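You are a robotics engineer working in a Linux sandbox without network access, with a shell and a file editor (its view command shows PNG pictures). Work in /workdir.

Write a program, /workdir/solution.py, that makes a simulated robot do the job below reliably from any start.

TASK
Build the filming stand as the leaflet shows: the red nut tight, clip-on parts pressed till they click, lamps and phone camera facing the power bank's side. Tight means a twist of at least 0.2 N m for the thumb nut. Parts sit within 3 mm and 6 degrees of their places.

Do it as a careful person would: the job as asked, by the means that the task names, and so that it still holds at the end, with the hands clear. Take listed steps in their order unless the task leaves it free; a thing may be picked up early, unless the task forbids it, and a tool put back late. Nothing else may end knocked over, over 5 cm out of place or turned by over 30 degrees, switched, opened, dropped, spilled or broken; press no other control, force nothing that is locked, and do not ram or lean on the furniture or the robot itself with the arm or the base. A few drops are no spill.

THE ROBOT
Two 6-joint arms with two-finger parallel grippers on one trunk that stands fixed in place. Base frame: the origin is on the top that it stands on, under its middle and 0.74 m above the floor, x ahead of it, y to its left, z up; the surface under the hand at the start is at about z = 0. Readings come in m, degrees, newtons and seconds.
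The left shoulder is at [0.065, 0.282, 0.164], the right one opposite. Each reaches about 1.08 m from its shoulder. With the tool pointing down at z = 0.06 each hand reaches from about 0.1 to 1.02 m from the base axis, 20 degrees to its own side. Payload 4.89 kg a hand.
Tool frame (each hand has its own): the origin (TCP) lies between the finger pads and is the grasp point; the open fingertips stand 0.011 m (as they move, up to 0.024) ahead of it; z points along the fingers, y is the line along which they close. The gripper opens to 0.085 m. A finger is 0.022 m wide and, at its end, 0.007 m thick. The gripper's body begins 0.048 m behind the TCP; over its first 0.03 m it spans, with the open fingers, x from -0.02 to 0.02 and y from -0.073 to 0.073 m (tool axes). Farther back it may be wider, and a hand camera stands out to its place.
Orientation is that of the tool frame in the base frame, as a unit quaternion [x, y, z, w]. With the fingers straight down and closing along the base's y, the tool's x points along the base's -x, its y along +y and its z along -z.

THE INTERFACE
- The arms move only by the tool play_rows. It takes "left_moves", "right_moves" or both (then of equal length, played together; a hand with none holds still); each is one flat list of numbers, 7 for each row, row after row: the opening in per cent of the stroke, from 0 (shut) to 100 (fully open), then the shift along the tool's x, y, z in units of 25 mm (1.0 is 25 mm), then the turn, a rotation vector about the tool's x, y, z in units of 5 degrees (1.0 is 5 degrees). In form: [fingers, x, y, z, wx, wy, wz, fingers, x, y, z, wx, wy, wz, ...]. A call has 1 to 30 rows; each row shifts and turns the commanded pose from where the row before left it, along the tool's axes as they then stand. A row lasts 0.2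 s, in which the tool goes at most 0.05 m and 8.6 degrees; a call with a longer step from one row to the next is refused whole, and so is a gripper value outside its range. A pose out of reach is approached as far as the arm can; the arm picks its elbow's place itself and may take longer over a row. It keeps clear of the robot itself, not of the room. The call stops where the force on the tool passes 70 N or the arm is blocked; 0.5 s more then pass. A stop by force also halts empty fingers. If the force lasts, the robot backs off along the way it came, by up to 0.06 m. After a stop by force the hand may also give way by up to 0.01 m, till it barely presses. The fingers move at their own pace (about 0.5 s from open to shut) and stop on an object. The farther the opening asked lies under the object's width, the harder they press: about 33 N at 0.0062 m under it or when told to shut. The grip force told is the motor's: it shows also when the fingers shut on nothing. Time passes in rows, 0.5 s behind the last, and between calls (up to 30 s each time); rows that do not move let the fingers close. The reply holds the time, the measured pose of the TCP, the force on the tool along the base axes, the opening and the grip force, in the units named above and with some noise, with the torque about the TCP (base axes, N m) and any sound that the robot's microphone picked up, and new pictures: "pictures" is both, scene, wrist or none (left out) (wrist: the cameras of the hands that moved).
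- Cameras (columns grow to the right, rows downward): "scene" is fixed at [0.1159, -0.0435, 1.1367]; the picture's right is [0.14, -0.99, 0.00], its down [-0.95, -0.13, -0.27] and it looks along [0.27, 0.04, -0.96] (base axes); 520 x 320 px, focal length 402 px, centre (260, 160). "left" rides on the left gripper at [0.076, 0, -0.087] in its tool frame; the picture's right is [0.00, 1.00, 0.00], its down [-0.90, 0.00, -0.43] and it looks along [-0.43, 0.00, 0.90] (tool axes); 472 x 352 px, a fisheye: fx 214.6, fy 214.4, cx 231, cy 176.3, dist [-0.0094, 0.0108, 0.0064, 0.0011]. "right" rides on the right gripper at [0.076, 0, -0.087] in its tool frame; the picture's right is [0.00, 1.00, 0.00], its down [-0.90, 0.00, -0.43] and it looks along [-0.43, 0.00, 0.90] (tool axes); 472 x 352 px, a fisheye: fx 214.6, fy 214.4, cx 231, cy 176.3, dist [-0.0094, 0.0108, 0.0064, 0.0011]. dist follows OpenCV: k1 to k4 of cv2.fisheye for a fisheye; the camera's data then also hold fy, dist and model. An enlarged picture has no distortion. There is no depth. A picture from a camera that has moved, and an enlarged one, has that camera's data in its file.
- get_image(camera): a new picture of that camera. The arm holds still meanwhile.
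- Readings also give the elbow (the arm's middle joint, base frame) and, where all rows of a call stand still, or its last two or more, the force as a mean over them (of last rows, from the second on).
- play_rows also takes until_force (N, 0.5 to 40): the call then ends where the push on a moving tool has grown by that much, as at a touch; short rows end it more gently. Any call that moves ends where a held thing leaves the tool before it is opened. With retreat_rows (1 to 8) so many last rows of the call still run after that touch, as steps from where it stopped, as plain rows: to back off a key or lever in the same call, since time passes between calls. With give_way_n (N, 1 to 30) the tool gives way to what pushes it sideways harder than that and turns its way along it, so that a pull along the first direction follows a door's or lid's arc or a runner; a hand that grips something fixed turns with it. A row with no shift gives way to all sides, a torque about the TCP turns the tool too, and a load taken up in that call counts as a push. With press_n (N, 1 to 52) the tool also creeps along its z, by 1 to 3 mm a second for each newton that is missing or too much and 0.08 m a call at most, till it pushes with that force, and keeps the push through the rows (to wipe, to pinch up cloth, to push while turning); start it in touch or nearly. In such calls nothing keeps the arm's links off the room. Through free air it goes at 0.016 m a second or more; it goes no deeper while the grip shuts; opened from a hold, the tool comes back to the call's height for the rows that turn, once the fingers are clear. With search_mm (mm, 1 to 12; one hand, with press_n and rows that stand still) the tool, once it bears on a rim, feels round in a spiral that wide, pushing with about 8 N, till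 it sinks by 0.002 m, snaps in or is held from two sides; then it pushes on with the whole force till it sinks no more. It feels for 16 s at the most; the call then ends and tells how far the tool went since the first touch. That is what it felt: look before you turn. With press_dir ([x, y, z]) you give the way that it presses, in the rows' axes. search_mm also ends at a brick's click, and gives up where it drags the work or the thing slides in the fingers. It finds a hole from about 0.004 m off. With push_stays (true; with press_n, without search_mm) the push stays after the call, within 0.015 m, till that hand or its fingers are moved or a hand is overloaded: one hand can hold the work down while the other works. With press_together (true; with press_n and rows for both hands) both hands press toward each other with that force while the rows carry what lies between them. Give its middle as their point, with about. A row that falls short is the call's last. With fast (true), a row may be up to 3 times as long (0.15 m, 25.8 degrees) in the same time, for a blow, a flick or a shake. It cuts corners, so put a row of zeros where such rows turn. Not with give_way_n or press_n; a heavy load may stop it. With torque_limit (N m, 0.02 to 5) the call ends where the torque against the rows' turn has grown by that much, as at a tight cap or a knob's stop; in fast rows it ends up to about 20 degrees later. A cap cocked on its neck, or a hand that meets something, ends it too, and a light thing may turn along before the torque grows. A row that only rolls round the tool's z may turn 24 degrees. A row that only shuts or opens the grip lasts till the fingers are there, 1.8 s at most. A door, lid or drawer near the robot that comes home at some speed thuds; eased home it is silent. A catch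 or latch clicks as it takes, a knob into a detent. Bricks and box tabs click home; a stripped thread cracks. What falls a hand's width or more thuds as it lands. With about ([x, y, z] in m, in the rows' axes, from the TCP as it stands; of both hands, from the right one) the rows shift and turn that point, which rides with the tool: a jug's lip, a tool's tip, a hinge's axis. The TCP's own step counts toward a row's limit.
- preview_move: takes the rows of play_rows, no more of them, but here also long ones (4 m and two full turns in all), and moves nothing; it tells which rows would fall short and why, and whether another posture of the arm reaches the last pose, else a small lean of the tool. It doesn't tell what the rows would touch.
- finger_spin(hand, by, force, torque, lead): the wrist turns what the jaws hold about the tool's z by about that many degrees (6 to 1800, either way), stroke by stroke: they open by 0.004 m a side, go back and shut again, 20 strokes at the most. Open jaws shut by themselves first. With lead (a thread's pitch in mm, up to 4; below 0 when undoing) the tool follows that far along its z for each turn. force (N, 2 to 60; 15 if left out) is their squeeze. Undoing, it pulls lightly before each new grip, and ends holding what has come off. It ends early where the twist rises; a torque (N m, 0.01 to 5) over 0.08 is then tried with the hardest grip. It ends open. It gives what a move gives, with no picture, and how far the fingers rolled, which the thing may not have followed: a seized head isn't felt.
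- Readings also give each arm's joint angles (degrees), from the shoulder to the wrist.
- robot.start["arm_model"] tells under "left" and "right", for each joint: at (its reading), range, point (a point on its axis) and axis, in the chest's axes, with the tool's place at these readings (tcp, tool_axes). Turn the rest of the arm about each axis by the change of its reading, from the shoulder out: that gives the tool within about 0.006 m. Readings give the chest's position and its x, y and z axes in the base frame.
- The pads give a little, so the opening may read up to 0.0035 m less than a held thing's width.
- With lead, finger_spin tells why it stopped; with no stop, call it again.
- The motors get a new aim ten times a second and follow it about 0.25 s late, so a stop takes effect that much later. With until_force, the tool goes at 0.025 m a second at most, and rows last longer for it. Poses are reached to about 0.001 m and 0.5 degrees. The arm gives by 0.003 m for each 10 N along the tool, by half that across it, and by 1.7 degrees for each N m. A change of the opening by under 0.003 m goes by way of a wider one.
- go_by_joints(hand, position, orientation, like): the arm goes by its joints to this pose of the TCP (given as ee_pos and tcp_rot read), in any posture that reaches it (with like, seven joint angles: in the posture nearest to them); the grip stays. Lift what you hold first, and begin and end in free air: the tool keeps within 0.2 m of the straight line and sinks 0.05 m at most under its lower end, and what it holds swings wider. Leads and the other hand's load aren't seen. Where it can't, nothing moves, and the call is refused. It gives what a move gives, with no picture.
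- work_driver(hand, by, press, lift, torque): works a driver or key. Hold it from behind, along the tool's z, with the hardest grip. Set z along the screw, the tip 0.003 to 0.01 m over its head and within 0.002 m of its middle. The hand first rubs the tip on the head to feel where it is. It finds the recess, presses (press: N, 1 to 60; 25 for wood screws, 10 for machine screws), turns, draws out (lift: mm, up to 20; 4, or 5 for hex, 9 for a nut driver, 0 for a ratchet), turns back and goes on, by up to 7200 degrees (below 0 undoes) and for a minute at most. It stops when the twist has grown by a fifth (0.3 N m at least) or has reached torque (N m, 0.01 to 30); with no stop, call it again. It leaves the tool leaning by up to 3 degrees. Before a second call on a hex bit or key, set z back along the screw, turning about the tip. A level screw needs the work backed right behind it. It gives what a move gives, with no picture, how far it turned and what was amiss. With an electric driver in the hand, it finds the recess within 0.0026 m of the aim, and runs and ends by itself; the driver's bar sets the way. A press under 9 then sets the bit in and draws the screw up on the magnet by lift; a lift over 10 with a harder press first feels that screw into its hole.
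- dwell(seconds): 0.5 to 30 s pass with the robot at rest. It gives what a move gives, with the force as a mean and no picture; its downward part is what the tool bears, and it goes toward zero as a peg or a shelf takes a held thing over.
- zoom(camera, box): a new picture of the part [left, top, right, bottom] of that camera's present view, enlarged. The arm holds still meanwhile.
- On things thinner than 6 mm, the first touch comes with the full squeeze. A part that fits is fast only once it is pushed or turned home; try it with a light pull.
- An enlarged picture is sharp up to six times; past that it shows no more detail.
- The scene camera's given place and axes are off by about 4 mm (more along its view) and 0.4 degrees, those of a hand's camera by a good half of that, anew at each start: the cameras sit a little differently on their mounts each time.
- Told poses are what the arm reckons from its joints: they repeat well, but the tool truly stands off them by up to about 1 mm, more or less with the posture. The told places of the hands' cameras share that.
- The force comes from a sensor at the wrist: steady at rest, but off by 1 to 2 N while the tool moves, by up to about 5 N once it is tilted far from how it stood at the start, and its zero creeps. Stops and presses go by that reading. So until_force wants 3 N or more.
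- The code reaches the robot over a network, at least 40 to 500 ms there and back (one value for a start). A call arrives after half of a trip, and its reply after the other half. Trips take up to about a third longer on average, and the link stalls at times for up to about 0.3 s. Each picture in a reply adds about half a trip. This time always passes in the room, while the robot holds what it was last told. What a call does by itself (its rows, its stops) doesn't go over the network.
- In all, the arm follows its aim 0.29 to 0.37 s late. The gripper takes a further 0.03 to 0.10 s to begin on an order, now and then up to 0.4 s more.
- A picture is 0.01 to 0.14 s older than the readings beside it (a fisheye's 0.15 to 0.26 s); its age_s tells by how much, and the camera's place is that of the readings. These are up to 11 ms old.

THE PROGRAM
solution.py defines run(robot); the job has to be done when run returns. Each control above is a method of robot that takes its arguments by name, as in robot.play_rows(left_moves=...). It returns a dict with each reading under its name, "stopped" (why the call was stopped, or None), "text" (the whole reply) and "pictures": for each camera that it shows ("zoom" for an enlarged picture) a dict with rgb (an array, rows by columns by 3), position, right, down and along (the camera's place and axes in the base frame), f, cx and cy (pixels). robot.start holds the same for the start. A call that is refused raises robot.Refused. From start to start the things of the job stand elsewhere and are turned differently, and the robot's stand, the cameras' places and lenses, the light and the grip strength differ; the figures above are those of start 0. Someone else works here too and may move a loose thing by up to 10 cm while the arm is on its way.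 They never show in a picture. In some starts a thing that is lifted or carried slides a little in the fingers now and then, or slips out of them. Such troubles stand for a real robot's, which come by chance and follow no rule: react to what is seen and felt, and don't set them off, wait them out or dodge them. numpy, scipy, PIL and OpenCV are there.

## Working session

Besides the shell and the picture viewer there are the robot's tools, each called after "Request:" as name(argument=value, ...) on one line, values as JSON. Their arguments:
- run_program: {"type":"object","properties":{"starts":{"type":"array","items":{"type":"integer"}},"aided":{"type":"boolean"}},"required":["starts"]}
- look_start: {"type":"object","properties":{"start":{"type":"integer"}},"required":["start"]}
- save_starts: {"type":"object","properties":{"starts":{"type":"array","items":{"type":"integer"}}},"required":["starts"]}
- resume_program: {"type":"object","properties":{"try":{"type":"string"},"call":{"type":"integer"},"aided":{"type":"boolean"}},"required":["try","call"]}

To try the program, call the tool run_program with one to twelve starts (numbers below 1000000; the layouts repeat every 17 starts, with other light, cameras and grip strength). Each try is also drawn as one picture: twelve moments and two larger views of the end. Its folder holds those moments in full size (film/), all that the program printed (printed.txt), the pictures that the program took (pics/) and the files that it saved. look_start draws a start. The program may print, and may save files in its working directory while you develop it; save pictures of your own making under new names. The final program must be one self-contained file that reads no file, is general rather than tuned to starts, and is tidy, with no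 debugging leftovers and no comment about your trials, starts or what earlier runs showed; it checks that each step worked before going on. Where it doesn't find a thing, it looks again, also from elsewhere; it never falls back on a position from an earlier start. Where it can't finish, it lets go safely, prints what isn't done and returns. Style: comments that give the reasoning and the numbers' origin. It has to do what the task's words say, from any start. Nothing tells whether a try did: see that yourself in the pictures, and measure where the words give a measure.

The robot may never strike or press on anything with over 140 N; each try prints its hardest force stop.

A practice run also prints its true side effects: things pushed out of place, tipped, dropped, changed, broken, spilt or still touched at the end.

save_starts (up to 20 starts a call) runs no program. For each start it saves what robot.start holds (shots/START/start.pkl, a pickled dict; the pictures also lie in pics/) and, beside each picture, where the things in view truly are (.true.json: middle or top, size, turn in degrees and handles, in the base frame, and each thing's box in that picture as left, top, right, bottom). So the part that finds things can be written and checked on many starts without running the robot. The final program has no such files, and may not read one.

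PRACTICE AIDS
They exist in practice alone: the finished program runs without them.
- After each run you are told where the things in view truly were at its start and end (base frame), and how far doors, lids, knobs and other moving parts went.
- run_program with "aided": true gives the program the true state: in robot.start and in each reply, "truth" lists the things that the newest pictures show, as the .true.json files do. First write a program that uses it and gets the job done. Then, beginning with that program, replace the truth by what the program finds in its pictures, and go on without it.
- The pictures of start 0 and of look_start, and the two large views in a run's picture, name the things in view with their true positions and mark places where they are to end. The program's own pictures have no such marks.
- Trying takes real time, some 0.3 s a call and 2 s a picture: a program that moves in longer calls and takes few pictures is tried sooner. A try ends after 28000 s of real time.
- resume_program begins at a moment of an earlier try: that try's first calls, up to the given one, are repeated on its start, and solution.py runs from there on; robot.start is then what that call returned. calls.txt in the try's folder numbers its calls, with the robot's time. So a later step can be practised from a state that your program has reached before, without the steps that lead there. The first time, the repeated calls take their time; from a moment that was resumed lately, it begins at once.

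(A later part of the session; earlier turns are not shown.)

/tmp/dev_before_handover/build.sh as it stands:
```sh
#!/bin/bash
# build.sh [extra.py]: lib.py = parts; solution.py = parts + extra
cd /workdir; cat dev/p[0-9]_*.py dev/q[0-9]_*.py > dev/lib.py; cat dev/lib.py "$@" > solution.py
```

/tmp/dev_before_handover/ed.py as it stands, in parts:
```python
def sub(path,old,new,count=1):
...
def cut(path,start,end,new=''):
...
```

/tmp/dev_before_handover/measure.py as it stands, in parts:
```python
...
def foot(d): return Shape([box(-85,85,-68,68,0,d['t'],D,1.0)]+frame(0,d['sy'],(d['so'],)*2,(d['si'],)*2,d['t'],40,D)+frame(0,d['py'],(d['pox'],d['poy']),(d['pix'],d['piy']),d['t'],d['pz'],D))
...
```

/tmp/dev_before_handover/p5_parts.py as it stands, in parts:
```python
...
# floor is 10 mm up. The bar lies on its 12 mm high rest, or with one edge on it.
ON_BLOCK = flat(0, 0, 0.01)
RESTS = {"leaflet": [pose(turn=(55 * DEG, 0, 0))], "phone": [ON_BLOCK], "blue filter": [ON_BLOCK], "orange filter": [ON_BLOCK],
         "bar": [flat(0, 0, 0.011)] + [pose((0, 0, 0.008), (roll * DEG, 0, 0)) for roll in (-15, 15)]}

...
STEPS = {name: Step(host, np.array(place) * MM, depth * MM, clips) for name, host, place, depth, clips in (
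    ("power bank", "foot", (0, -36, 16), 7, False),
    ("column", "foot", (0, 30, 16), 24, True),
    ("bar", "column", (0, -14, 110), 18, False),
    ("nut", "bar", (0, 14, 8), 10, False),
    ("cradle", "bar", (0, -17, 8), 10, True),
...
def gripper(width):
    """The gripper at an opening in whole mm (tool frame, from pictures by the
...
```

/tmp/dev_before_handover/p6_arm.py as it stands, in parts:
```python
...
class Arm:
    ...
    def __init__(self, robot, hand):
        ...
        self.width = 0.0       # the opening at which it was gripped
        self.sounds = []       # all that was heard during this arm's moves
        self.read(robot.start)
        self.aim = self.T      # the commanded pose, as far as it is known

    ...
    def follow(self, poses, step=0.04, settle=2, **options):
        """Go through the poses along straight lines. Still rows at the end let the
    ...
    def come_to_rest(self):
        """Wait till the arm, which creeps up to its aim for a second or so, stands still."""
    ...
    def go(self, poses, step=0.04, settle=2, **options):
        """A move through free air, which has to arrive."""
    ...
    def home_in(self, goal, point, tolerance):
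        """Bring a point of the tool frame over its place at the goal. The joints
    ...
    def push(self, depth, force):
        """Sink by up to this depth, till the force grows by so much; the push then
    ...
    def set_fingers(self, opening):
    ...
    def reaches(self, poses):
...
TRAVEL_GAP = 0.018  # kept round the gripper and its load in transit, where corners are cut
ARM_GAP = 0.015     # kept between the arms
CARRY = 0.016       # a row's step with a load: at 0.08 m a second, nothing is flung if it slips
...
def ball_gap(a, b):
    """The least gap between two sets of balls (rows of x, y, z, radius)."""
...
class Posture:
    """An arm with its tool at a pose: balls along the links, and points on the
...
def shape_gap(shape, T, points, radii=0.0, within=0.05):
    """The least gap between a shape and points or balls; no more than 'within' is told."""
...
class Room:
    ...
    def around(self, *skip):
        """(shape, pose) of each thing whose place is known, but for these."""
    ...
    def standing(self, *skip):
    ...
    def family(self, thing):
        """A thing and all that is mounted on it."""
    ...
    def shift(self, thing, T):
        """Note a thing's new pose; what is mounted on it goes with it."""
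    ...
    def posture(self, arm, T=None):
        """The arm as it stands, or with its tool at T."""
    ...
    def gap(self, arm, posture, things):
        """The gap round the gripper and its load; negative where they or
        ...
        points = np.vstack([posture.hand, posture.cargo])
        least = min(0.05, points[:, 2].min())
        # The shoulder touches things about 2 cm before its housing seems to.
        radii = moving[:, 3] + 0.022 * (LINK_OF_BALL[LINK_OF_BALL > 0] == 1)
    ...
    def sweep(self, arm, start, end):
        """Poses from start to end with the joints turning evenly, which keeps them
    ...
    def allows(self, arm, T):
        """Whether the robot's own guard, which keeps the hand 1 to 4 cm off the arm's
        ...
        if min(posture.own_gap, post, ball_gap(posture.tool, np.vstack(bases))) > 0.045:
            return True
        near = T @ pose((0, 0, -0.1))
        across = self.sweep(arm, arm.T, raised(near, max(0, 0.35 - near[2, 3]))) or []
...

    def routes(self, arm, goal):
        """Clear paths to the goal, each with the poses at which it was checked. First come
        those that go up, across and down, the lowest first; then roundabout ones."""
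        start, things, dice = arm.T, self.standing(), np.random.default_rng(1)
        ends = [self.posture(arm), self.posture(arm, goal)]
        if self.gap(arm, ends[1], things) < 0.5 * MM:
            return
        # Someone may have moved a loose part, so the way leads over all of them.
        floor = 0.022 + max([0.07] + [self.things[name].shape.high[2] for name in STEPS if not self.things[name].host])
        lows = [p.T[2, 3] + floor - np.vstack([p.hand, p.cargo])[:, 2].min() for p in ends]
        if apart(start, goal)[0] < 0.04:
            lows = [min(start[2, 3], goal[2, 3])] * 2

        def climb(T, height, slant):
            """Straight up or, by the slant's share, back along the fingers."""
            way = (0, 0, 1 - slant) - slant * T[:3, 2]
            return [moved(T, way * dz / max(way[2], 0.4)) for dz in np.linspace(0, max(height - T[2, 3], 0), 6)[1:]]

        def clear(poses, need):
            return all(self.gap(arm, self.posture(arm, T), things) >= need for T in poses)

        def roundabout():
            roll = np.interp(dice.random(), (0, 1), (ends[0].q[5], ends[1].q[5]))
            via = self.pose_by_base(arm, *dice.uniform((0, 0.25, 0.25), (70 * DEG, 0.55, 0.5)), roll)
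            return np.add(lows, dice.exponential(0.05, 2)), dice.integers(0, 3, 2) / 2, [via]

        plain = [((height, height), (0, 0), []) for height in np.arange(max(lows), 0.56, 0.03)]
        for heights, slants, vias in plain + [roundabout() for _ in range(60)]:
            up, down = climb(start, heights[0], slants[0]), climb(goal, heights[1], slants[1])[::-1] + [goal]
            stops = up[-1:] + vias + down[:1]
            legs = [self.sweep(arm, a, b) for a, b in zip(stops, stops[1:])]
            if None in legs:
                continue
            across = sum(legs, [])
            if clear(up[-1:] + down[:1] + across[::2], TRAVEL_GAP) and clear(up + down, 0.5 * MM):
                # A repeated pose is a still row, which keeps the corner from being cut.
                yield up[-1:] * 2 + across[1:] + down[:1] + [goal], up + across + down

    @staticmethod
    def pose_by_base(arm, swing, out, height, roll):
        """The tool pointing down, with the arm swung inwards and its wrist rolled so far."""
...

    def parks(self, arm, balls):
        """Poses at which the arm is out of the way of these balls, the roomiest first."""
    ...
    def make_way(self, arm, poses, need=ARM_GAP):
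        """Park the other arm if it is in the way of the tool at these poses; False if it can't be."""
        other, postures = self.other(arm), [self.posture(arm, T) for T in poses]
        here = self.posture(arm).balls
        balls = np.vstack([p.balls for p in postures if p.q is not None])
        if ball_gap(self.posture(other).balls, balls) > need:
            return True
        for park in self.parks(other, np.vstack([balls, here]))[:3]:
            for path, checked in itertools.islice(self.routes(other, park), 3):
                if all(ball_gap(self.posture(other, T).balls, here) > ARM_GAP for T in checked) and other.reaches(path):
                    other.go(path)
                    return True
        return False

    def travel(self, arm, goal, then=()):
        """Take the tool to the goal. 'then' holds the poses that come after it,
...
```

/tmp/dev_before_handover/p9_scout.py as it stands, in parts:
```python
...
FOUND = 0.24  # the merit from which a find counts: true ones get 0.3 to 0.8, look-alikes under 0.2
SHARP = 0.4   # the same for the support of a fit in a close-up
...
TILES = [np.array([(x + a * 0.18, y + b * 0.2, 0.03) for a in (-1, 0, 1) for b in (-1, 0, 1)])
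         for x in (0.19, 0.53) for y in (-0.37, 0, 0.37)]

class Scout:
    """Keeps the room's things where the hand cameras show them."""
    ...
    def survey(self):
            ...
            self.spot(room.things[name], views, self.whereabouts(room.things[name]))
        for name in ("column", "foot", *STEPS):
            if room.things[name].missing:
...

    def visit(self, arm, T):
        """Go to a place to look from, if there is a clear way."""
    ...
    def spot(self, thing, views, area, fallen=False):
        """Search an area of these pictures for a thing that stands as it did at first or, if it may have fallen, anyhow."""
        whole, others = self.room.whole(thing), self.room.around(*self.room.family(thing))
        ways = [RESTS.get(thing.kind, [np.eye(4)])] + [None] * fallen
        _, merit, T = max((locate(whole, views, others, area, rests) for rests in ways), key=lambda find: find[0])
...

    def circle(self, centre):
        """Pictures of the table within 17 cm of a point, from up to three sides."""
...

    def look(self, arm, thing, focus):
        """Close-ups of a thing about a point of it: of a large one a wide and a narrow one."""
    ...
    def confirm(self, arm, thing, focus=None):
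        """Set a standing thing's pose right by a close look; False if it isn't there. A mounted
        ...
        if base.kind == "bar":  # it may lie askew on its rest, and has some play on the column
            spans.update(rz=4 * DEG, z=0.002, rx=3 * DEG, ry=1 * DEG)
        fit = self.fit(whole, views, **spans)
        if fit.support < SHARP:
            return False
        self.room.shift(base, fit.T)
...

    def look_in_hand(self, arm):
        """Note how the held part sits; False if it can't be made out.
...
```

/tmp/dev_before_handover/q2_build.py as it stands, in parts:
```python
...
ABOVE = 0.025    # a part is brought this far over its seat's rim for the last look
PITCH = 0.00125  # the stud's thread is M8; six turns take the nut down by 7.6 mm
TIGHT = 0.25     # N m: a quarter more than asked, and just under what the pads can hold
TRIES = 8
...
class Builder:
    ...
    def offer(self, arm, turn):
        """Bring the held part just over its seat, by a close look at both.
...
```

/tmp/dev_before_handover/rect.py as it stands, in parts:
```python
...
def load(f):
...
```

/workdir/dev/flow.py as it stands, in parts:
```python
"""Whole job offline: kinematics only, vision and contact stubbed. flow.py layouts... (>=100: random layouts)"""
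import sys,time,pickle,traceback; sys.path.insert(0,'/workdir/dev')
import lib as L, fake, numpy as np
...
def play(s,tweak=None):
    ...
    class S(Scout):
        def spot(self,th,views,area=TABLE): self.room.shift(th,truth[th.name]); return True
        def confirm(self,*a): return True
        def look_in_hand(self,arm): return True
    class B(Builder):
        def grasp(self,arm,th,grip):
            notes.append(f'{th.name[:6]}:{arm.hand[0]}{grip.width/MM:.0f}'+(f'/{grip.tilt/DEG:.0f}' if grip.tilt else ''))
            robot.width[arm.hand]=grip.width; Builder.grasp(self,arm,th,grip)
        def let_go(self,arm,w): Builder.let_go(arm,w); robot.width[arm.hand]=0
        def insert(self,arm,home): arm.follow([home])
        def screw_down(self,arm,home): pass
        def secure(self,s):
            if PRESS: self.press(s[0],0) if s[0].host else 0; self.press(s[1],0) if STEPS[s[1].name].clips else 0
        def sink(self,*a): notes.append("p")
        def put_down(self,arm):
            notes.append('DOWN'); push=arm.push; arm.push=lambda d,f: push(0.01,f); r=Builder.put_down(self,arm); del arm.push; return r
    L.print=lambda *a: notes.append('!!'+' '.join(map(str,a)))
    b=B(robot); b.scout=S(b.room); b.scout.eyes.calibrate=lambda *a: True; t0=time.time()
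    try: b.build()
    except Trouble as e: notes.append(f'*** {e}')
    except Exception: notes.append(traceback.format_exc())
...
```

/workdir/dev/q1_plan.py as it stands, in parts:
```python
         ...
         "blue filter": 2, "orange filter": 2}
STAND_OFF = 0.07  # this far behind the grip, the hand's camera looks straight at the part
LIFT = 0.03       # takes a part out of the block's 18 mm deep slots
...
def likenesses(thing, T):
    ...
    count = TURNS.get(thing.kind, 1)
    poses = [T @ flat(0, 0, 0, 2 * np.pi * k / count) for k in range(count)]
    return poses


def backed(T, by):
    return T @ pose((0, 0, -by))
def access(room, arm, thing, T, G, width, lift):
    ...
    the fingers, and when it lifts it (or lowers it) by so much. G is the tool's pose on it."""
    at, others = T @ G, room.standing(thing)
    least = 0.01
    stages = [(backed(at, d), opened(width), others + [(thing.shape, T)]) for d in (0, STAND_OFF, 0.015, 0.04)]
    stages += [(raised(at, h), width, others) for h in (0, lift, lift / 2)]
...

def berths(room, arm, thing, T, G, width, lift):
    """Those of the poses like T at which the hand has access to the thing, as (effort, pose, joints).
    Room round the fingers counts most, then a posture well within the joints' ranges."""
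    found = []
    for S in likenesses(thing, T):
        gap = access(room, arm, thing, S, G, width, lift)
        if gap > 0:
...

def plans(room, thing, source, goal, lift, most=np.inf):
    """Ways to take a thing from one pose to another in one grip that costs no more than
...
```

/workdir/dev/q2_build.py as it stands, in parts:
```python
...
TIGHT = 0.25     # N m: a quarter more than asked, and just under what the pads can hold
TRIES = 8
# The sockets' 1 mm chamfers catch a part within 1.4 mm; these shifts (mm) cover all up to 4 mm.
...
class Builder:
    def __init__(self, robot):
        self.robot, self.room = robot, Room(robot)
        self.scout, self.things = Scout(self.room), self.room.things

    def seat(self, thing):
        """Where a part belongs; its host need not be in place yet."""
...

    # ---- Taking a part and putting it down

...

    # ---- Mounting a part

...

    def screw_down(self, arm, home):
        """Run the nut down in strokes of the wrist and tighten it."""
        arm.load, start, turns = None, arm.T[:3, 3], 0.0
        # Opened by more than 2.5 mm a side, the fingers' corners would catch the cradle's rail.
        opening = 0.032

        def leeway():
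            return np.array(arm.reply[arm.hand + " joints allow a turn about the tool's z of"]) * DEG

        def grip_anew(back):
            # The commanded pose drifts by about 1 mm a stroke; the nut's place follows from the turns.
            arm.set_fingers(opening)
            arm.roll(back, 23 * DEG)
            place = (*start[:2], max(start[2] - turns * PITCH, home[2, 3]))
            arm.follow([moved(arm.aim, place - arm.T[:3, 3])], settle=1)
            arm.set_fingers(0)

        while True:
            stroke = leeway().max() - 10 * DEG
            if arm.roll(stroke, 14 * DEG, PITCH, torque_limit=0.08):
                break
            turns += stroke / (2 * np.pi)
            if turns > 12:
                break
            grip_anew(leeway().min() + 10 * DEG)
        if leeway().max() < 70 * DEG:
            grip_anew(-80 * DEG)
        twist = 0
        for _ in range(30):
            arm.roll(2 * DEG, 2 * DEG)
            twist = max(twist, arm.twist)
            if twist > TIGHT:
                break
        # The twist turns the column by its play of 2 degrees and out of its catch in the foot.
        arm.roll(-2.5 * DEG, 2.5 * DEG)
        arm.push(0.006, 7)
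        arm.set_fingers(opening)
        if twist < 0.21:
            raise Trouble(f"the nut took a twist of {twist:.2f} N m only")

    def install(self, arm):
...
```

View /workdir/runs/025_start67/film.png

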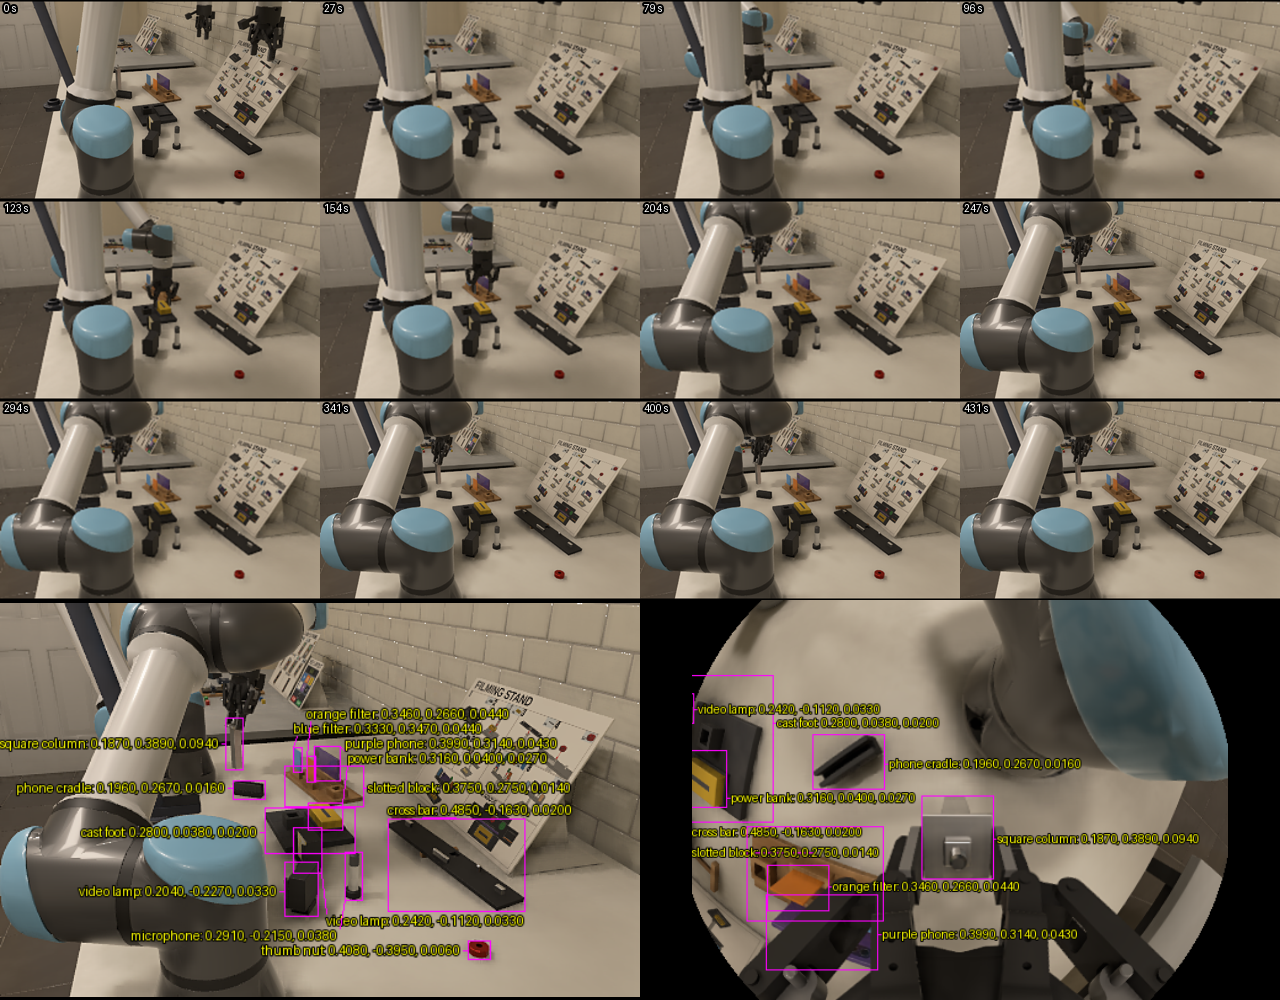

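```bash
cd /workdir; cat > /tmp/e.py <<'EOF'
import sys; sys.path.insert(0,'/workdir/dev')
from ed import *
# ---------------- arm
sub('p6_arm.py','''        self.sounds = []       # all that was heard during this arm's moves
''','''        self.tries = 0         # how many more tries at mounting it this grip is given
        self.sounds = []       # all that was heard during this arm's moves
        self.trail = []        # the poses of its last route
''')
sub('p6_arm.py','''        least = min(0.05, points[:, 2].min())
''','''        least = min(0.05, points[:, 2].min() + 0.7 * MM)  # the pads may graze the table
''')
cut('p6_arm.py','    def routes(self','    @staticmethod\n    def pose_by_base','''    def routes(self, arm, goal):
        """Clear paths to the goal, each with the poses at which it was checked. First come those that go up,
        across and down, the lowest first; then those that begin by the way the arm came; then roundabout ones."""
        start, things, dice = arm.T, self.standing(), np.random.default_rng(1)
        ends = [self.posture(arm), self.posture(arm, goal)]
        if self.gap(arm, ends[1], things) < 0.5 * MM:
            return
        # Someone may have moved a loose part, so an empty hand passes over the height
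        # of all of them. A load is kept low, where it can't come to harm.
        floor = 0.022 + max([0.07] + [self.things[name].shape.high[2] for name in STEPS if not self.things[name].host])
        lows = [p.T[2, 3] + (0.03 if arm.load else floor) - np.vstack([p.hand, p.cargo])[:, 2].min() for p in ends]
        if apart(start, goal)[0] < 0.04:
            lows = [min(start[2, 3], goal[2, 3])] * 2

        def climb(T, height, slant=0):
            """Straight up or, by the slant's share, back along the fingers."""
            way = (0, 0, 1 - slant) - slant * T[:3, 2]
            rise = max(height - T[2, 3], 0)
            return [moved(T, way * dz / max(way[2], 0.4)) for dz in np.linspace(0, rise, int(rise / 0.03) + 2)[1:]]

        def clear(poses, need):
            return all(self.gap(arm, self.posture(arm, T), things) >= need for T in poses)

        def candidates():
            for height in np.arange(max(lows), 0.56, 0.03):
                yield climb(start, height), [], climb(goal, height)
            if arm.trail and apart(arm.trail[-1], start)[0] < 0.1:
                for rise, count in itertools.product((0, 0.03, 0.06), range(8, len(arm.trail) + 7, 7)):
                    back = [raised(T, rise) for T in arm.trail[::-1][:count]]
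                    yield back, [], climb(goal, back[-1][2, 3])
            for _ in range(60):
                roll = np.interp(dice.random(), (0, 1), (ends[0].q[5], ends[1].q[5]))
                via = self.pose_by_base(arm, *dice.uniform((0, 0.25, 0.2), (70 * DEG, 0.55, 0.5)), roll)
                up, down = (climb(T, low + dice.exponential(0.05), dice.integers(3) / 2) for T, low in zip((start, goal), lows))
                yield up, [via], down

        for up, vias, down in candidates():
            down = down[::-1] + [goal]
            stops = up[-1:] + vias + down[:1]
            legs = [self.sweep(arm, a, b) for a, b in zip(stops, stops[1:])]
            if None in legs:
                continue
            across = sum(legs, [])
            if clear(up[-1:] + down[:1] + across[::2], TRAVEL_GAP) and clear(up + down, 0.5 * MM):
                # A repeated pose is a still row, which keeps the corner from being cut.
                yield up + up[-1:] + across[1:] + down[:1] + [goal], up + across + down

''')
sub('p6_arm.py','''        """Park the other arm if it is in the way of the tool at these poses; False if it can't be."""''','''        """Park the other arm, unless it holds something, if it is in the way of the tool at these poses."""''')
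sub('p6_arm.py','''        for park in self.parks(other, np.vstack([balls, here]))[:3]:
            for path, checked in itertools.islice(self.routes(other, park), 3):
                if all(ball_gap(self.posture(other, T).balls, here) > ARM_GAP for T in checked) and other.reaches(path):
                    other.go(path)
                    return True
        return False
''','''        return not other.load and self.park(other, balls, 8)
''')
sub('p6_arm.py','''        here = self.posture(arm).balls
        balls = np.vstack([p.balls for p in postures if p.q is not None])''','''        balls = np.vstack([p.balls for p in postures if p.q is not None])''')
cut('p6_arm.py','    def travel(self',None,'''    def passes(self, arm, poses):
        """Whether the tool at these poses keeps clear of the other arm as that stands."""
        balls = self.posture(self.other(arm)).balls
        return all(p.q is None or ball_gap(p.balls, balls) > ARM_GAP for p in (self.posture(arm, T) for T in poses))

    def travel(self, arm, goal, then=()):
        """Take the tool to the goal. 'then' holds the poses that come after it,
        for which the other arm has to make way as well."""
        then = list(then)
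        for retreat in (False, True) if all(self.allows(arm, T) for T in [goal] + then[-1:]) else ():
            # Where the arms block each other, this one first draws back to its own side.
            if retreat and not self.park(arm):
                break
            for k, (path, checked) in zip(range(30), self.routes(arm, goal)):
                poses = checked[::2] + [goal] + then
                if (self.make_way(arm, poses) if k in (0, 6) else self.passes(arm, poses)) and arm.reaches(path + then):
                    self.descend(arm, path)
                    arm.trail = checked
                    return
        raise NoWay(f"the {arm.hand} arm finds no clear way to {np.round(goal[:3, 3], 2)}")

    @staticmethod
    def descend(arm, path):
        """Follow a route. A load comes down the last 8 cm gently, in case the stand has been moved."""
        if not arm.load:
            return arm.go(path, step=0.045)
        drop = max(apart(*path[-2:])[0], 0.08)
        arm.go(path[:-1] + [between(path[-1], path[-2], 0.08 / drop)], step=CARRY, settle=1)
        arm.go(path[-1:], step=0.005, until_force=10)

    def park(self, arm, avoid=np.zeros((0, 4)), most=100):
        """Take the arm up and away from the other one and from these balls; False if there is no way."""
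        for park in self.parks(arm, np.vstack([self.posture(self.other(arm)).balls, avoid]))[:4]:
            for path, checked in itertools.islice(self.routes(arm, park), most):
                if self.passes(arm, checked) and arm.reaches(path):
                    arm.go(path, step=CARRY if arm.load else 0.045)
                    return True
        return False


''')
# ---------------- plan
sub('q1_plan.py','''    poses = [T @ flat(0, 0, 0, 2 * np.pi * k / count) for k in range(count)]
    return poses
''','''    poses = [T @ flat(0, 0, 0, 2 * np.pi * k / count) for k in range(count)]
    if thing.kind in REVERSIBLE:
        poses += [S @ pose(2 * thing.shape.centre, (np.pi, 0, 0)) for S in poses]
    return poses
''')
sub('q1_plan.py','''STAND_OFF = 0.07 ''','''REVERSIBLE = ("nut", "blue filter", "orange filter")  # the same upside down
THIN = ("blue filter", "orange filter", "phone")      # these can't be stood on the table
WELL_BACK = 0.12  # this far behind their grips, two hands that share a part are free of each other
STAND_OFF = 0.07 ''')
cut('q1_plan.py','def plans(',None,'''def plans(room, thing, source, choices, onward):
    """Ways to take a thing from a pose with one of the chosen grips, the best first: (arm, grip, its
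    pose at the source, at the goal). onward(arm, G, width) gives the berths at the goal."""
    known = {}

    def has_room(arm, grip, T):
        key = arm, grip, T.tobytes()
        if key not in known:
            known[key] = roomy(room, arm, T @ grip.G, grip.width)
        return known[key]

    for _, group in itertools.groupby(choices, key=lambda grip: grip.cost):
        found = []
        for grip, arm in itertools.product(group, room.arms.values()):
            starts = berths(room, arm, thing, source, grip.G, grip.width, LIFT, grip.firm)
            ends = onward(arm, grip.G, grip.width) if starts else []
            found += [(a + b + np.abs(qa - qb).max(), arm, grip, A, B)
                      for (a, A, qa), (b, B, qb) in itertools.product(starts, ends)]
        for _, arm, grip, A, B in sorted(found, key=lambda plan: plan[0]):
            if has_room(arm, grip, A) and has_room(arm, grip, B):
                yield arm, grip, A, B


def free_spots(room, thing, keep_clear, rest=np.eye(4)):
    """Poses on the open table for a thing that stands as in the rest pose, the
    roomiest first. keep_clear holds points that will be taken later."""
    points = np.vstack([keep_clear] + [t.points for t in room.things.values() if not t.missing and t is not thing])
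    points = points[::3] * (1, 1, 0) + (0, 0, 0.002)
    found = []
    for x, y in itertools.product(np.arange(0.24, 0.57, 0.04), np.arange(-0.44, 0.45, 0.04)):
        for yaw in np.arange(0, 360 / (TURNS.get(thing.kind, 1) if rest[2, 2] > 0.9 else 1), 45):
            T = flat(x, y, 0, yaw * DEG) @ rest
            found.append((shape_gap(thing.shape, T, points, within=0.09) - 0.03 * np.hypot(x - 0.42, y), T))
    return [T for merit, T in sorted(found, key=lambda pair: -pair[0]) if merit > 0.01]


def hands_gap(A, a, B, b):
    """The gap between two grippers at these poses and openings; their cameras count as balls."""
    (shape_a, points_a), (shape_b, points_b) = gripper(round(a / MM)), gripper(round(b / MM))
    cameras = np.linalg.norm(apply(A, (0.08, 0, -0.1)) - apply(B, (0.08, 0, -0.1))) - 0.07
    return min(cameras, shape_gap(shape_a, A, apply(B, points_b), within=0.01), shape_gap(shape_b, B, apply(A, points_a), within=0.01))


def meetings(room, arm, thing, G, width, H, width_there):
    """Poses in mid-air at which this hand can hold a thing at G and the other one at H, the lowest and easiest first."""
    other, things, dice, found = room.other(arm), room.standing(thing), np.random.default_rng(2), []
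    for turn, at in zip(Rotation.random(1500, dice).as_rotvec(), dice.uniform((0.25, -0.3, 0.08), (0.56, 0.3, 0.4), (1500, 3))):
        T = pose(at, turn) @ pose(-thing.shape.centre)
        if max((T @ G)[2, 2], (T @ H)[2, 2]) < 0.4:
            a = arm.linkage.joints(T @ G)
            b = None if a is None else other.linkage.joints(T @ H)
            if b is not None:  # A wrist that is nearly stretched out turns fast.
                found.append((10 * at[2] + sum(np.cos(q[4]) ** 4 + abs(q[5]) / 4 for q in (a, b)), T))
    for _, T in sorted(found, key=lambda pair: pair[0]):
        givers = [Posture(arm, backed(T @ G, d), opened(width), thing if d == 0 else None, inv(G)) for d in (0, WELL_BACK)]
        takers = [Posture(other, backed(T @ H, d), opened(width_there), thing if d == 0 else None, inv(H)) for d in (0, WELL_BACK)]
        if all(room.gap(one, posture, things) > TRAVEL_GAP + 0.005 for one, pair in ((arm, givers), (other, takers)) for posture in pair):
            gaps = [ball_gap(a[0].balls, part) for a, b in ((givers, takers), (takers, givers)) for part in (b[0].links, b[1].balls)]
            if min(gaps) > 2 * ARM_GAP:
                yield T


def relays(room, arm, thing, G, width, serves):
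    """Ways for the other hand to take over a thing that this one holds at G, with a firm grip that serves:
    (that grip, the thing's pose at the meeting, the pose like that one to which the grip applies)."""
    for grip in grips(thing.kind):
        for like in likenesses(thing, np.eye(4)):
            H = like @ grip.G
            stages = [(G, width, backed(H, d), opened(grip.width)) for d in (0, 0.02, 0.045, STAND_OFF)]
            stages += [(backed(G, d), opened(width), H, grip.width) for d in (0, 0.02, 0.045)]
            if all(hands_gap(*stage) > 2 * MM for stage in stages):
                if not serves(grip):
                    break
                for T in itertools.islice(meetings(room, arm, thing, G, width, H, grip.width), 3):
                    yield grip, T, T @ like


''')
sub('q1_plan.py','''def berths(room, arm, thing, T, G, width, lift):
    """Those of the poses like T at which''','''def berths(room, arm, thing, T, G, width, lift, alike=True):
    """T and those of the poses like it at which''')
sub('q1_plan.py','for S in likenesses(thing, T):\n        gap','for S in likenesses(thing, T) if alike else [T]:\n        gap')
sub('q1_plan.py','''    at, others = T @ G, room.standing(thing)
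    least = 0.01
''','''    at, others, least = T @ G, room.standing(thing), 0.01
    if at[2, 2] > 0.4:
        return -1.0
''')
# ---------------- scout
cut('p9_scout.py','    def circle(self','    def look(self','''    def circle(self, centre, half):
        """Pictures of all within so much of a point, from up to three sides."""
        patch = centre + half * np.array([(a, b, 0) for a in (-1, 0, 1) for b in (-1, 0, 1)])
        arms = sorted(self.room.arms.values(), key=lambda arm: (arm.load is not None, -centre[1] * arm.linkage.base[1]))
        views = []
        for side in (0, 120, -120):
            for arm, height, turn in itertools.product(arms, 0.1 + 0.8 * half + np.array([0, 0.07, 0.14]), (0, 40, -40)):
                if self.visit(arm, flat(*centre, (side + turn) * DEG) @ tool_down((-0.055, 0, height), 0, 15 * DEG)):
                    views.append(self.eyes.close_up(arm.hand, patch, 0))
                    break
        return views

    def find(self, thing):
        """Look for a missing thing: about its last place first, then all over the table. What
        is found is looked at again from closer by, which tells how it lies and that it is no look-alike."""
        centres, fallen = [tile[4] for tile in TILES], thing.name in STEPS
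        if thing.T is not None:
            last = np.array((*thing.centre[:2], 0.03))
            centres = [last] + sorted(centres, key=lambda centre: np.linalg.norm(centre - last))
        for centre in centres:
            views = self.circle(centre, 0.17)
            if self.spot(thing, views, square(centre, 0.24), fallen):
                views += self.circle(thing.centre, min(thing.shape.reach + 0.03, 0.15))
                if self.spot(thing, views, square(thing.centre, 0.02), fallen):
                    return self.review(thing, views)
                thing.missing = True
        raise Lost(f"the {thing.name} is nowhere to be seen")

    def review(self, cause, views):
        """A falling part may have knocked others near it aside; note where these pictures show them."""
        for thing in self.room.things.values():
            loose = thing.name in STEPS and not (thing.host or thing.missing or thing is cause)
            if loose and np.linalg.norm(thing.centre - cause.centre) < 0.15 + thing.shape.reach:
                fit = settle(thing, thing.T, views, self.room.around(thing), not is_level(thing.T))
                if fit.seen > 0.5 and fit.score * likeness(thing.shape, fit.T, views, self.room.around(thing)) < FOUND:
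                    self.spot(thing, views, square(thing.centre, 0.12), fallen=True)

''')
sub('p9_scout.py','''class Scout:''','''def square(centre, half):
    """The part of the table within so much of a point."""
    return (*np.maximum(centre[:2] - half, TABLE[:2]), *np.minimum(centre[:2] + half, TABLE[2:]))


def is_level(T):
    return abs(T[2, :3]).max() > np.cos(2 * DEG)


class Scout:''')
cut('p9_scout.py','        for name in ("column", "foot", *STEPS):','    def visit(self','''        for name in ("column", "foot", "block", *STEPS):
            if room.things[name].missing:
                self.find(room.things[name])
            room.least_swing = {}
        # The bar lies on its rest, and may hide nearly all of it.
        bar, rest = room.things["bar"], room.things["bar rest"]
        if rest.missing or shape_gap(rest.shape, rest.T, bar.points) > 0.008:
            room.shift(rest, flat(*bar.centre[:2], 0, yaw_of(bar.T)))

    def whereabouts(self, thing):
        """The area in which a thing is looked for first: the flat parts stand in the block, the bar's rest by the bar."""
        beside = self.room.things["bar" if thing.kind == "bar rest" else "block"]
        if beside.missing or thing.kind not in ("bar rest", *THIN):
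            return TABLE
        return square(beside.centre, beside.shape.reach)

''')
sub('q1_plan.py','''THIN = ("blue filter", "orange filter", "phone")      # these can't be stood on the table
''','')
sub('p5_parts.py','''ON_BLOCK = flat(0, 0, 0.01)
RESTS = {"leaflet": [pose(turn=(55 * DEG, 0, 0))], "phone": [ON_BLOCK], "blue filter": [ON_BLOCK], "orange filter": [ON_BLOCK],
''','''THIN = ("phone", "blue filter", "orange filter")  # these can't stand by themselves
RESTS = {"leaflet": [pose(turn=(55 * DEG, 0, 0))], **{name: [flat(0, 0, 0.01)] for name in THIN},
''')
sub('p9_scout.py','''            spans.update(rz=4 * DEG, z=0.002, rx=3 * DEG, ry=1 * DEG)
''','''            spans.update(rz=4 * DEG, z=0.002, rx=3 * DEG, ry=1 * DEG)
        elif not is_level(base.T):
            spans.update(z=0.0015, rx=3 * DEG, ry=3 * DEG)
''')
sub('p9_scout.py','''    def look_in_hand(self''','''    def shows_in_place(self, arm, thing):
        """Whether a mounted part is seen at its noted place, from where the hand is or else from round about."""
        def agree(views):
            fit = self.fit(thing, views, x=0.0015, y=0.0015, z=0.001, rx=2 * DEG, ry=2 * DEG, rz=2 * DEG)
            distance, angle = apart(fit.T, thing.T)
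            return fit.seen > 0.3 and fit.score > 0.55 and distance < 0.004 and angle < 5 * DEG

        return agree(self.look(arm, thing, thing.centre)) or agree(self.circle(thing.centre, thing.shape.reach + 0.01))

    def look_in_hand(self''')
sub('p9_scout.py','''        whole, others = self.room.whole(thing), self.room.around(*self.room.family(thing))
''','''        if not views:
            return False
        whole, others = self.room.whole(thing), self.room.around(*self.room.family(thing))
''')
# ---------------- build
cut('q2_build.py','    # ---- Taking a part and putting it down','    # ---- Mounting a part','''    # ---- Taking a part, changing the grip on it and putting it down

    def to_seat(self, thing):
        lift = STEPS[thing.name].depth + ABOVE
        return lambda arm, G, width: berths(self.room, arm, thing, self.seat(thing), G, width, lift)

    def direct(self, thing, source, most=np.inf):
        """Plans from a pose to the part's seat, with grips that cost no more than
        the most. The wrist can only spin a nut that it holds upright."""
        choices = [grip for grip in grips(thing.kind) if grip.cost <= (0 if thing.kind == "nut" else most)]
        return plans(self.room, thing, source, choices, self.to_seat(thing))

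    def spots(self, thing, rest=np.eye(4)):
        bar = self.things["bar"]
        return free_spots(self.room, thing, apply(self.seat(bar), bar.skin), rest)

    def handovers(self, arm, thing, G, width, any_grip):
        """Ways to pass a part on to a grip with which the other hand can mount it, or else to any."""
        def serves(grip):
            return any_grip or self.to_seat(thing)(self.room.other(arm), grip.G, grip.width)

        return relays(self.room, arm, thing, G, width, serves)

    def ways(self, thing, direct):
        """Plans to pick a part up: to take it straight to its seat, to stand it
        on the open table first, or to pass it on to the other hand."""
        def to_table(arm, G, width):
            return next(filter(None, (berths(self.room, arm, thing, spot, G, width, LIFT) for spot in spots)), [])

        def to_hand(arm, G, width, any_grip):
            found = itertools.islice(self.handovers(arm, thing, G, width, any_grip), 1)
            return [(0, T, arm.linkage.joints(T @ G)) for _, T, _ in found]

        yield from itertools.islice(self.direct(thing, thing.T), 8 * direct)
        choices = grips(thing.kind) + pinches(thing)
        spots = [] if thing.kind in THIN else self.spots(thing)[:72:3]
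        for onward in (to_table, functools.partial(to_hand, any_grip=False), functools.partial(to_hand, any_grip=True)):
            yield from itertools.islice(plans(self.room, thing, thing.T, choices, onward), 6)

    def take(self, thing, direct=True):
        for arm, grip, A, B in self.ways(thing, direct):
            arm.set_fingers(opened(grip.width))
            self.room.make_way(arm, [backed(S @ grip.G, d) for S in (A, B) for d in (0, STAND_OFF)], 2 * ARM_GAP)
            try:
                self.room.travel(arm, backed(A @ grip.G, STAND_OFF), then=[A @ grip.G])
            except NoWay:
                continue
            thing.T = A
            thing.missing = not self.scout.confirm(arm, thing)
            if thing.missing:
                raise Trouble(f"the {thing.name} is no longer where it was")
            if access(self.room, arm, thing, thing.T, grip.G, grip.width, LIFT) < 0:
                raise Trouble(f"the {thing.name} stands otherwise than was planned for")
            self.grasp(arm, thing, grip)
            arm.go([raised(arm.aim, LIFT)], step=0.005)
            return arm
        raise NoWay(f"no hand can get at the {thing.name}")

    def grasp(self, arm, thing, grip):
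        """Go from the stand-off to the part and grip it."""
        at = thing.T @ grip.G
        arm.home_in(backed(at, 0.04), (0, 0, 0), 0.6 * MM)
        if arm.follow([arm.aim @ inv(arm.T) @ at], until_force=5) and apart(arm.T, at)[0] > 1.5 * MM:
            arm.go([backed(arm.T, STAND_OFF)])
            thing.missing = True
            raise Trouble(f"the fingers met something on the way to the {thing.name}")
        arm.set_fingers(0)
        arm.come_to_rest()
        width = arm.opening
        if abs(width - grip.width) > min(0.002, grip.width / 2):
            self.let_go(arm, grip.width)
            thing.missing = True
            raise Trouble(f"the fingers closed to {width / MM:.0f} mm at the {thing.name}")
        # The pads have centred the part and squared it up.
        off = apply(inv(arm.T), at[:3, 3]) * (1, 0, 1)
        arm.load, arm.hold, arm.width, arm.tries = thing, pose(off) @ inv(grip.G), width, 2 * grip.firm

    @staticmethod
    def let_go(arm, width, back=STAND_OFF):
        arm.load = None
        arm.set_fingers(opened(width))
        arm.go([backed(arm.aim, back)], step=0.015)

    def reachable(self, arm, goal, lift):
        """The poses like the goal to which the hand can bring its load, the easiest first."""
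        found = berths(self.room, arm, arm.load, goal, inv(arm.hold), arm.width, lift)
        found.sort(key=lambda berth: berth[0] + np.abs(berth[2] - arm.q).max())
        return (S for _, S, _ in found if roomy(self.room, arm, S @ inv(arm.hold), arm.width))

    def put_down(self, arm, rest=np.eye(4)):
        """Set the held part on the open table as in the rest pose, if possible where
        a plain grip leads on to its seat. False if there is no way."""
        thing, spots = arm.load, self.spots(arm.load, rest)[:72:3]
        goals = [(spot, S) for spot in spots for S in itertools.islice(self.reachable(arm, spot, LIFT), 1)]
        handy = (goal for goal in goals if any(True for _ in self.direct(thing, goal[0], 1)))
        for spot, S in itertools.islice(itertools.chain(handy, goals), 6):
            try:
                self.room.travel(arm, raised(S @ inv(arm.hold), LIFT), then=[S @ inv(arm.hold)])
            except NoWay:
                continue
            self.scout.look_in_hand(arm)
            arm.go([raised(S @ inv(arm.hold), 0.008)], step=0.01, until_force=5)
            arm.push(0.02, 3.5)
            self.let_go(arm, arm.width)
            thing.T = moved(spot, (thing.centre - apply(spot, thing.shape.centre)) * (1, 1, 0))
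            return True
        return False

    def lay_down(self, arm):
        """Set the held part down on whichever face comes lowest with the fingers pointing down."""
        rest = laid_level(arm.load, tool_down((0, 0, -1)) @ arm.hold)
        return self.put_down(arm, moved(rest, -apply(rest, arm.load.shape.centre) * (1, 1, 0)))

    def hand_over(self, arm):
        """Pass the held part on to the other hand; False if there is no way."""
        thing, other = arm.load, self.room.other(arm)
        self.scout.look_in_hand(arm)
        ways = [itertools.islice(self.handovers(arm, thing, inv(arm.hold), arm.width, any_grip), 6) for any_grip in (False, True)]
        for grip, T, S in itertools.chain(*ways):
            other.set_fingers(opened(grip.width))
            try:
                self.room.travel(arm, T @ inv(arm.hold))
                self.room.travel(other, backed(S @ grip.G, WELL_BACK))
            except NoWay:
                continue
            if not other.reaches([backed(S @ grip.G, d) for d in (STAND_OFF, 0)]):
                continue
            self.scout.look_in_hand(arm)
            arm.hold = arm.hold @ inv(T) @ S
            thing.T = arm.T @ arm.hold
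            other.go([backed(thing.T @ grip.G, STAND_OFF)], step=0.015)
            # The two arms' reckonings differ by up to 2 mm; the taker's own view settles that.
            fit = self.scout.fit(thing, self.scout.look(other, thing, thing.centre), other.T, x=0.003, y=0.003, z=0.001)
            thing.T = fit.T if fit.support >= SHARP else thing.T
            try:
                self.grasp(other, thing, grip)
            except Trouble:
                other.go([backed(other.aim, WELL_BACK - STAND_OFF)], step=0.015)
                thing.missing = False
                arm.come_to_rest()
                raise
            self.let_go(arm, arm.width, WELL_BACK)
            other.come_to_rest()
            return True
        return False

    def regrip(self, arm):
        """Give up a grip that is no good for mounting, for a better one if possible."""
        thing = arm.load
        if not (thing.kind not in THIN and self.put_down(arm) or self.hand_over(arm) or self.lay_down(arm)):
            raise NoWay(f"there is no room to put the {thing.name} down")

''')
cut('q2_build.py','    def screw_down(self',None,'''    def screw_down(self, arm, home):
        """Run the nut down in strokes of the wrist and tighten it. Returns the twist that it took."""
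        arm.load, start, turns, twist = None, arm.T[:3, 3], 0.0, 0.0
        # Opened by more than 2.5 mm a side, the fingers' corners would catch the cradle's rail.
        opening = 0.032

        def leeway():
            return np.array(arm.reply[arm.hand + " joints allow a turn about the tool's z of"]) * DEG

        def grip_anew(back):
            """Returns the sensor's zero, as read with the fingers open."""
            # The commanded pose drifts by about 1 mm a stroke; the nut's place follows from the turns.
            arm.set_fingers(opening)
            arm.roll(back, 23 * DEG)
            place = (*start[:2], max(start[2] - turns * PITCH, home[2, 3]))
            arm.follow([moved(arm.aim, place - arm.T[:3, 3])], settle=2)
            zero = arm.twist
            arm.set_fingers(0)
            return zero

        def tighten():
            zero, most = grip_anew(min(leeway().max() - 80 * DEG, -DEG)), 0.0
            for k in range(30):
                arm.roll(2 * DEG, 2 * DEG)
                most = max(most, arm.twist - zero)
                if most > TIGHT or k > 8 and most < 0.05:  # the latter: the nut still runs free
                    break
            return most

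        while turns < 14 and twist < 0.21:
            before = arm.q[5]
            stopped = arm.roll(leeway().max() - 10 * DEG, 14 * DEG, PITCH, torque_limit=0.08)
            turns += max(abs(arm.q[5] - before) / (2 * np.pi), 0.2 * bool(stopped and turns > 6))
            twist = tighten() if stopped else 0.0
            if twist < 0.21:
                grip_anew(leeway().min() + 10 * DEG)
        # The twist turns the column by its play of 2 degrees and out of its catch in the foot.
        arm.roll(-2.5 * DEG, 2.5 * DEG)
        arm.push(0.006, 7)
        arm.set_fingers(opening)
        return twist

    def install(self, arm):
        """Mount the held part; False if it can't be done with this grip."""
        thing = arm.load
        host, _, depth, _ = STEPS[thing.name]
        off_axis = np.hypot(*arm.hold[:2, 3]) > MM or abs(arm.hold[2, 2]) < np.cos(5 * DEG)
        if not arm.tries or thing.kind == "nut" and off_axis:
            return False
        arm.tries -= 1
        for S in itertools.islice(self.reachable(arm, self.seat(thing), depth + ABOVE), 3):
            try:
                home = self.offer(arm, inv(self.seat(thing)) @ S)
                break
            except NoWay:
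                continue
        else:
            return False
        self.insert(arm, home)
        twist = TIGHT
        if thing.kind == "nut":
            self.room.make_way(arm, [home @ flat(0, 0, 0, a) for a in np.arange(0, 360, 30) * DEG])
            twist = self.screw_down(arm, home)
        self.let_go(arm, arm.width)
        thing.T, thing.host = self.seat(thing), self.things[host]
        self.secure([self.things["column"], thing])
        if not self.scout.shows_in_place(arm, thing):
            thing.host, thing.missing = None, True
            raise Trouble(f"the {thing.name} isn't seen in its place")
        if twist < 0.21:
            self.faults.append(f"the nut took a twist of {twist:.2f} N m only")
        return True

    def holder(self):
        return next((arm for arm in self.room.arms.values() if arm.load), None)

    def persist(self, thing, action):
        """Try an action on a part till it returns True, looking anew for what went missing."""
        for _ in range(TRIES):
            try:
                for other in (self.things["foot"], thing):
                    if other.missing:
                        self.scout.find(other)
                if action():
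                    return
            except Lost:
                raise
            except Trouble as trouble:
                print(f"Trying again: {trouble}.")
        raise Trouble(f"{TRIES} tries at the {thing.name} failed")

    def mount(self, thing):
        def action():
            arm = self.holder() or self.take(thing)
            return self.install(arm) or self.regrip(arm)

        self.persist(thing, action)

    def move_aside(self, thing):
        def action():
            arm = self.holder() or self.take(thing, direct=False)
            return self.put_down(arm) or self.lay_down(arm)

        self.persist(thing, action)

    def hemmed_in(self):
        """The loose parts that the stand, once it has grown, would leave no fair grip on."""
        loose = [self.things[name] for name in STEPS if not self.things[name].host]
        places, seats, found = [t.T for t in loose], [self.seat(t) for t in loose], []
        for thing, seat in zip(loose, seats):
            near = shape_gap(thing.shape, thing.T, self.things["bar"].points * (1, 1, 0), within=0.15) < 0.15
            if near and self.things["bar"] in loose[:loose.index(thing)] and not any(True for _ in self.direct(thing, thing.T, 2)):
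                found.append(thing)
            thing.T = seat
        for thing, place in zip(loose, places):
            thing.T = place
        return [thing for thing in found if thing.kind not in THIN]

    def build(self):
        self.scout.survey()
        for name in STEPS:
            if name == "bar":
                for thing in self.hemmed_in():
                    self.move_aside(thing)
            if not self.things[name].host:
                self.mount(self.things[name])
        if not self.secure([self.things[name] for name in STEPS]):
            self.faults.append("not every catch was heard to shut")

    def stand_clear(self):
        """Set down whatever is still held, and take both hands away."""
        for arm in self.room.arms.values():
            if arm.load and not (arm.load.kind not in THIN and self.put_down(arm) or self.lay_down(arm)):
                arm.push(0.4, 3.5)
                self.let_go(arm, arm.width)
        for arm in self.room.arms.values():
            self.room.park(arm)


def run(robot):
    builder = Builder(robot)
    for task in (builder.build, builder.stand_clear):
        try:
            task()
        except (Trouble, robot.Refused) as trouble:
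            builder.faults.append(str(trouble))
    left = [f"the {name} isn't mounted" for name in STEPS if not builder.things[name].host]
    print("Not done: " + "; ".join(builder.faults + left) + "." if builder.faults or left else "The stand is built.")
''')
sub('q2_build.py','''self.scout, self.things = Scout(self.room), self.room.things
''','''self.scout, self.things = Scout(self.room), self.room.things
        self.faults = []  # what could not be done as asked
''')
sub('q2_build.py','TRIES = 8','TRIES = 12')
# ---------------- flow
sub('flow.py',"        def spot(self,th,views,area=TABLE): self.room.shift(th,truth[th.name]); return True\n","        def spot(self,th,views,area,fallen=False): self.room.shift(th,truth[th.name]); return True\n        def shows_in_place(self,*a): return True\n        def review(self,*a): pass\n        def fit(self,th,*a,**k): return type('F',(),dict(support=0))\n")
sub('flow.py',"(f'/{grip.tilt/DEG:.0f}' if grip.tilt else ''))","(f'/{np.arccos(-grip.G[2,2])/DEG:.0f}' if grip.G[2,2]>-.999 else '')+'?'*(not grip.firm))")
sub('flow.py',"def let_go(self,arm,w): Builder.let_go(arm,w);","def let_go(self,arm,*a): Builder.let_go(arm,*a);")
sub('flow.py',"def screw_down(self,arm,home): pass","def screw_down(self,arm,home): return 1")
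sub('flow.py',"        def sink(self,*a)","            return True\n        def sink(self,*a)")
sub('flow.py',"def put_down(self,arm):","def put_down(self,arm,*a):")
sub('flow.py',"push(0.01,f); r=Builder.put_down(self,arm)","push(0.008,f); r=Builder.put_down(self,arm,*a)")
sub('flow.py',"    try: b.build()\n","    try: b.build(); b.stand_clear()\n")
EOF
python3 /tmp/e.py && dev/build.sh && export OMP_NUM_THREADS=1 OPENBLAS_NUM_THREADS=1 && timeout 500 python3 dev/flow.py 16 4 0 2>&1 | head -c 3000;  cat /tmp/det1.txt | tail -n +18 | head -c 2500
```

```text
16 11s calls 302 power :l44 column:r36/15 bar:r56 nut:r27 cradle:r20 microp:r16 left l:r54 right :r54/30 windsh:l32/15 blue f:l3 orange:l3 phone:l8
4 10s calls 308 power :r44 column:l36 bar:r56 nut:l27 cradle:r20/30 microp:r16 left l:l54 right :r54 windsh:r32 blue f:l3 orange:l3 phone:l8
0 8s calls 306 power :l44 column:l36 bar:l56 nut:r27 cradle:r20 microp:r16 left l:l54 right :r54 windsh:l32 blue f:l3 orange:l3 phone:l8
28 L11 55s  | low [(0.35, 'block', 1.1), (0.36, 'power bank', 1.12)]
29 L12 54s  | low [(0.3, 'column', 0.15), (0.4, 'leaflet', 0.35)]
30 L13 54s  | low [(0.4, 'block', 1.39), (0.4, 'leaflet', 0.35)]
31 L14 43s  | low [(0.45, 'leaflet', 0.41), (0.49, 'block', 1.62)]
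32 L15 39s  | low [(0.43, 'leaflet', 0.43), (0.46, 'block', 1.49)]
33 L16 45s orange filter 0.44 r0.62 1mm -4d | low [(0.34, 'power bank', 1.14), (0.35, 'bar', 1.16)]
34 L0 48s bar rest 0.16 r0.07 2mm 1d | low [(0.35, 'phone', 0.5), (0.39, 'block', 1.32)]
```

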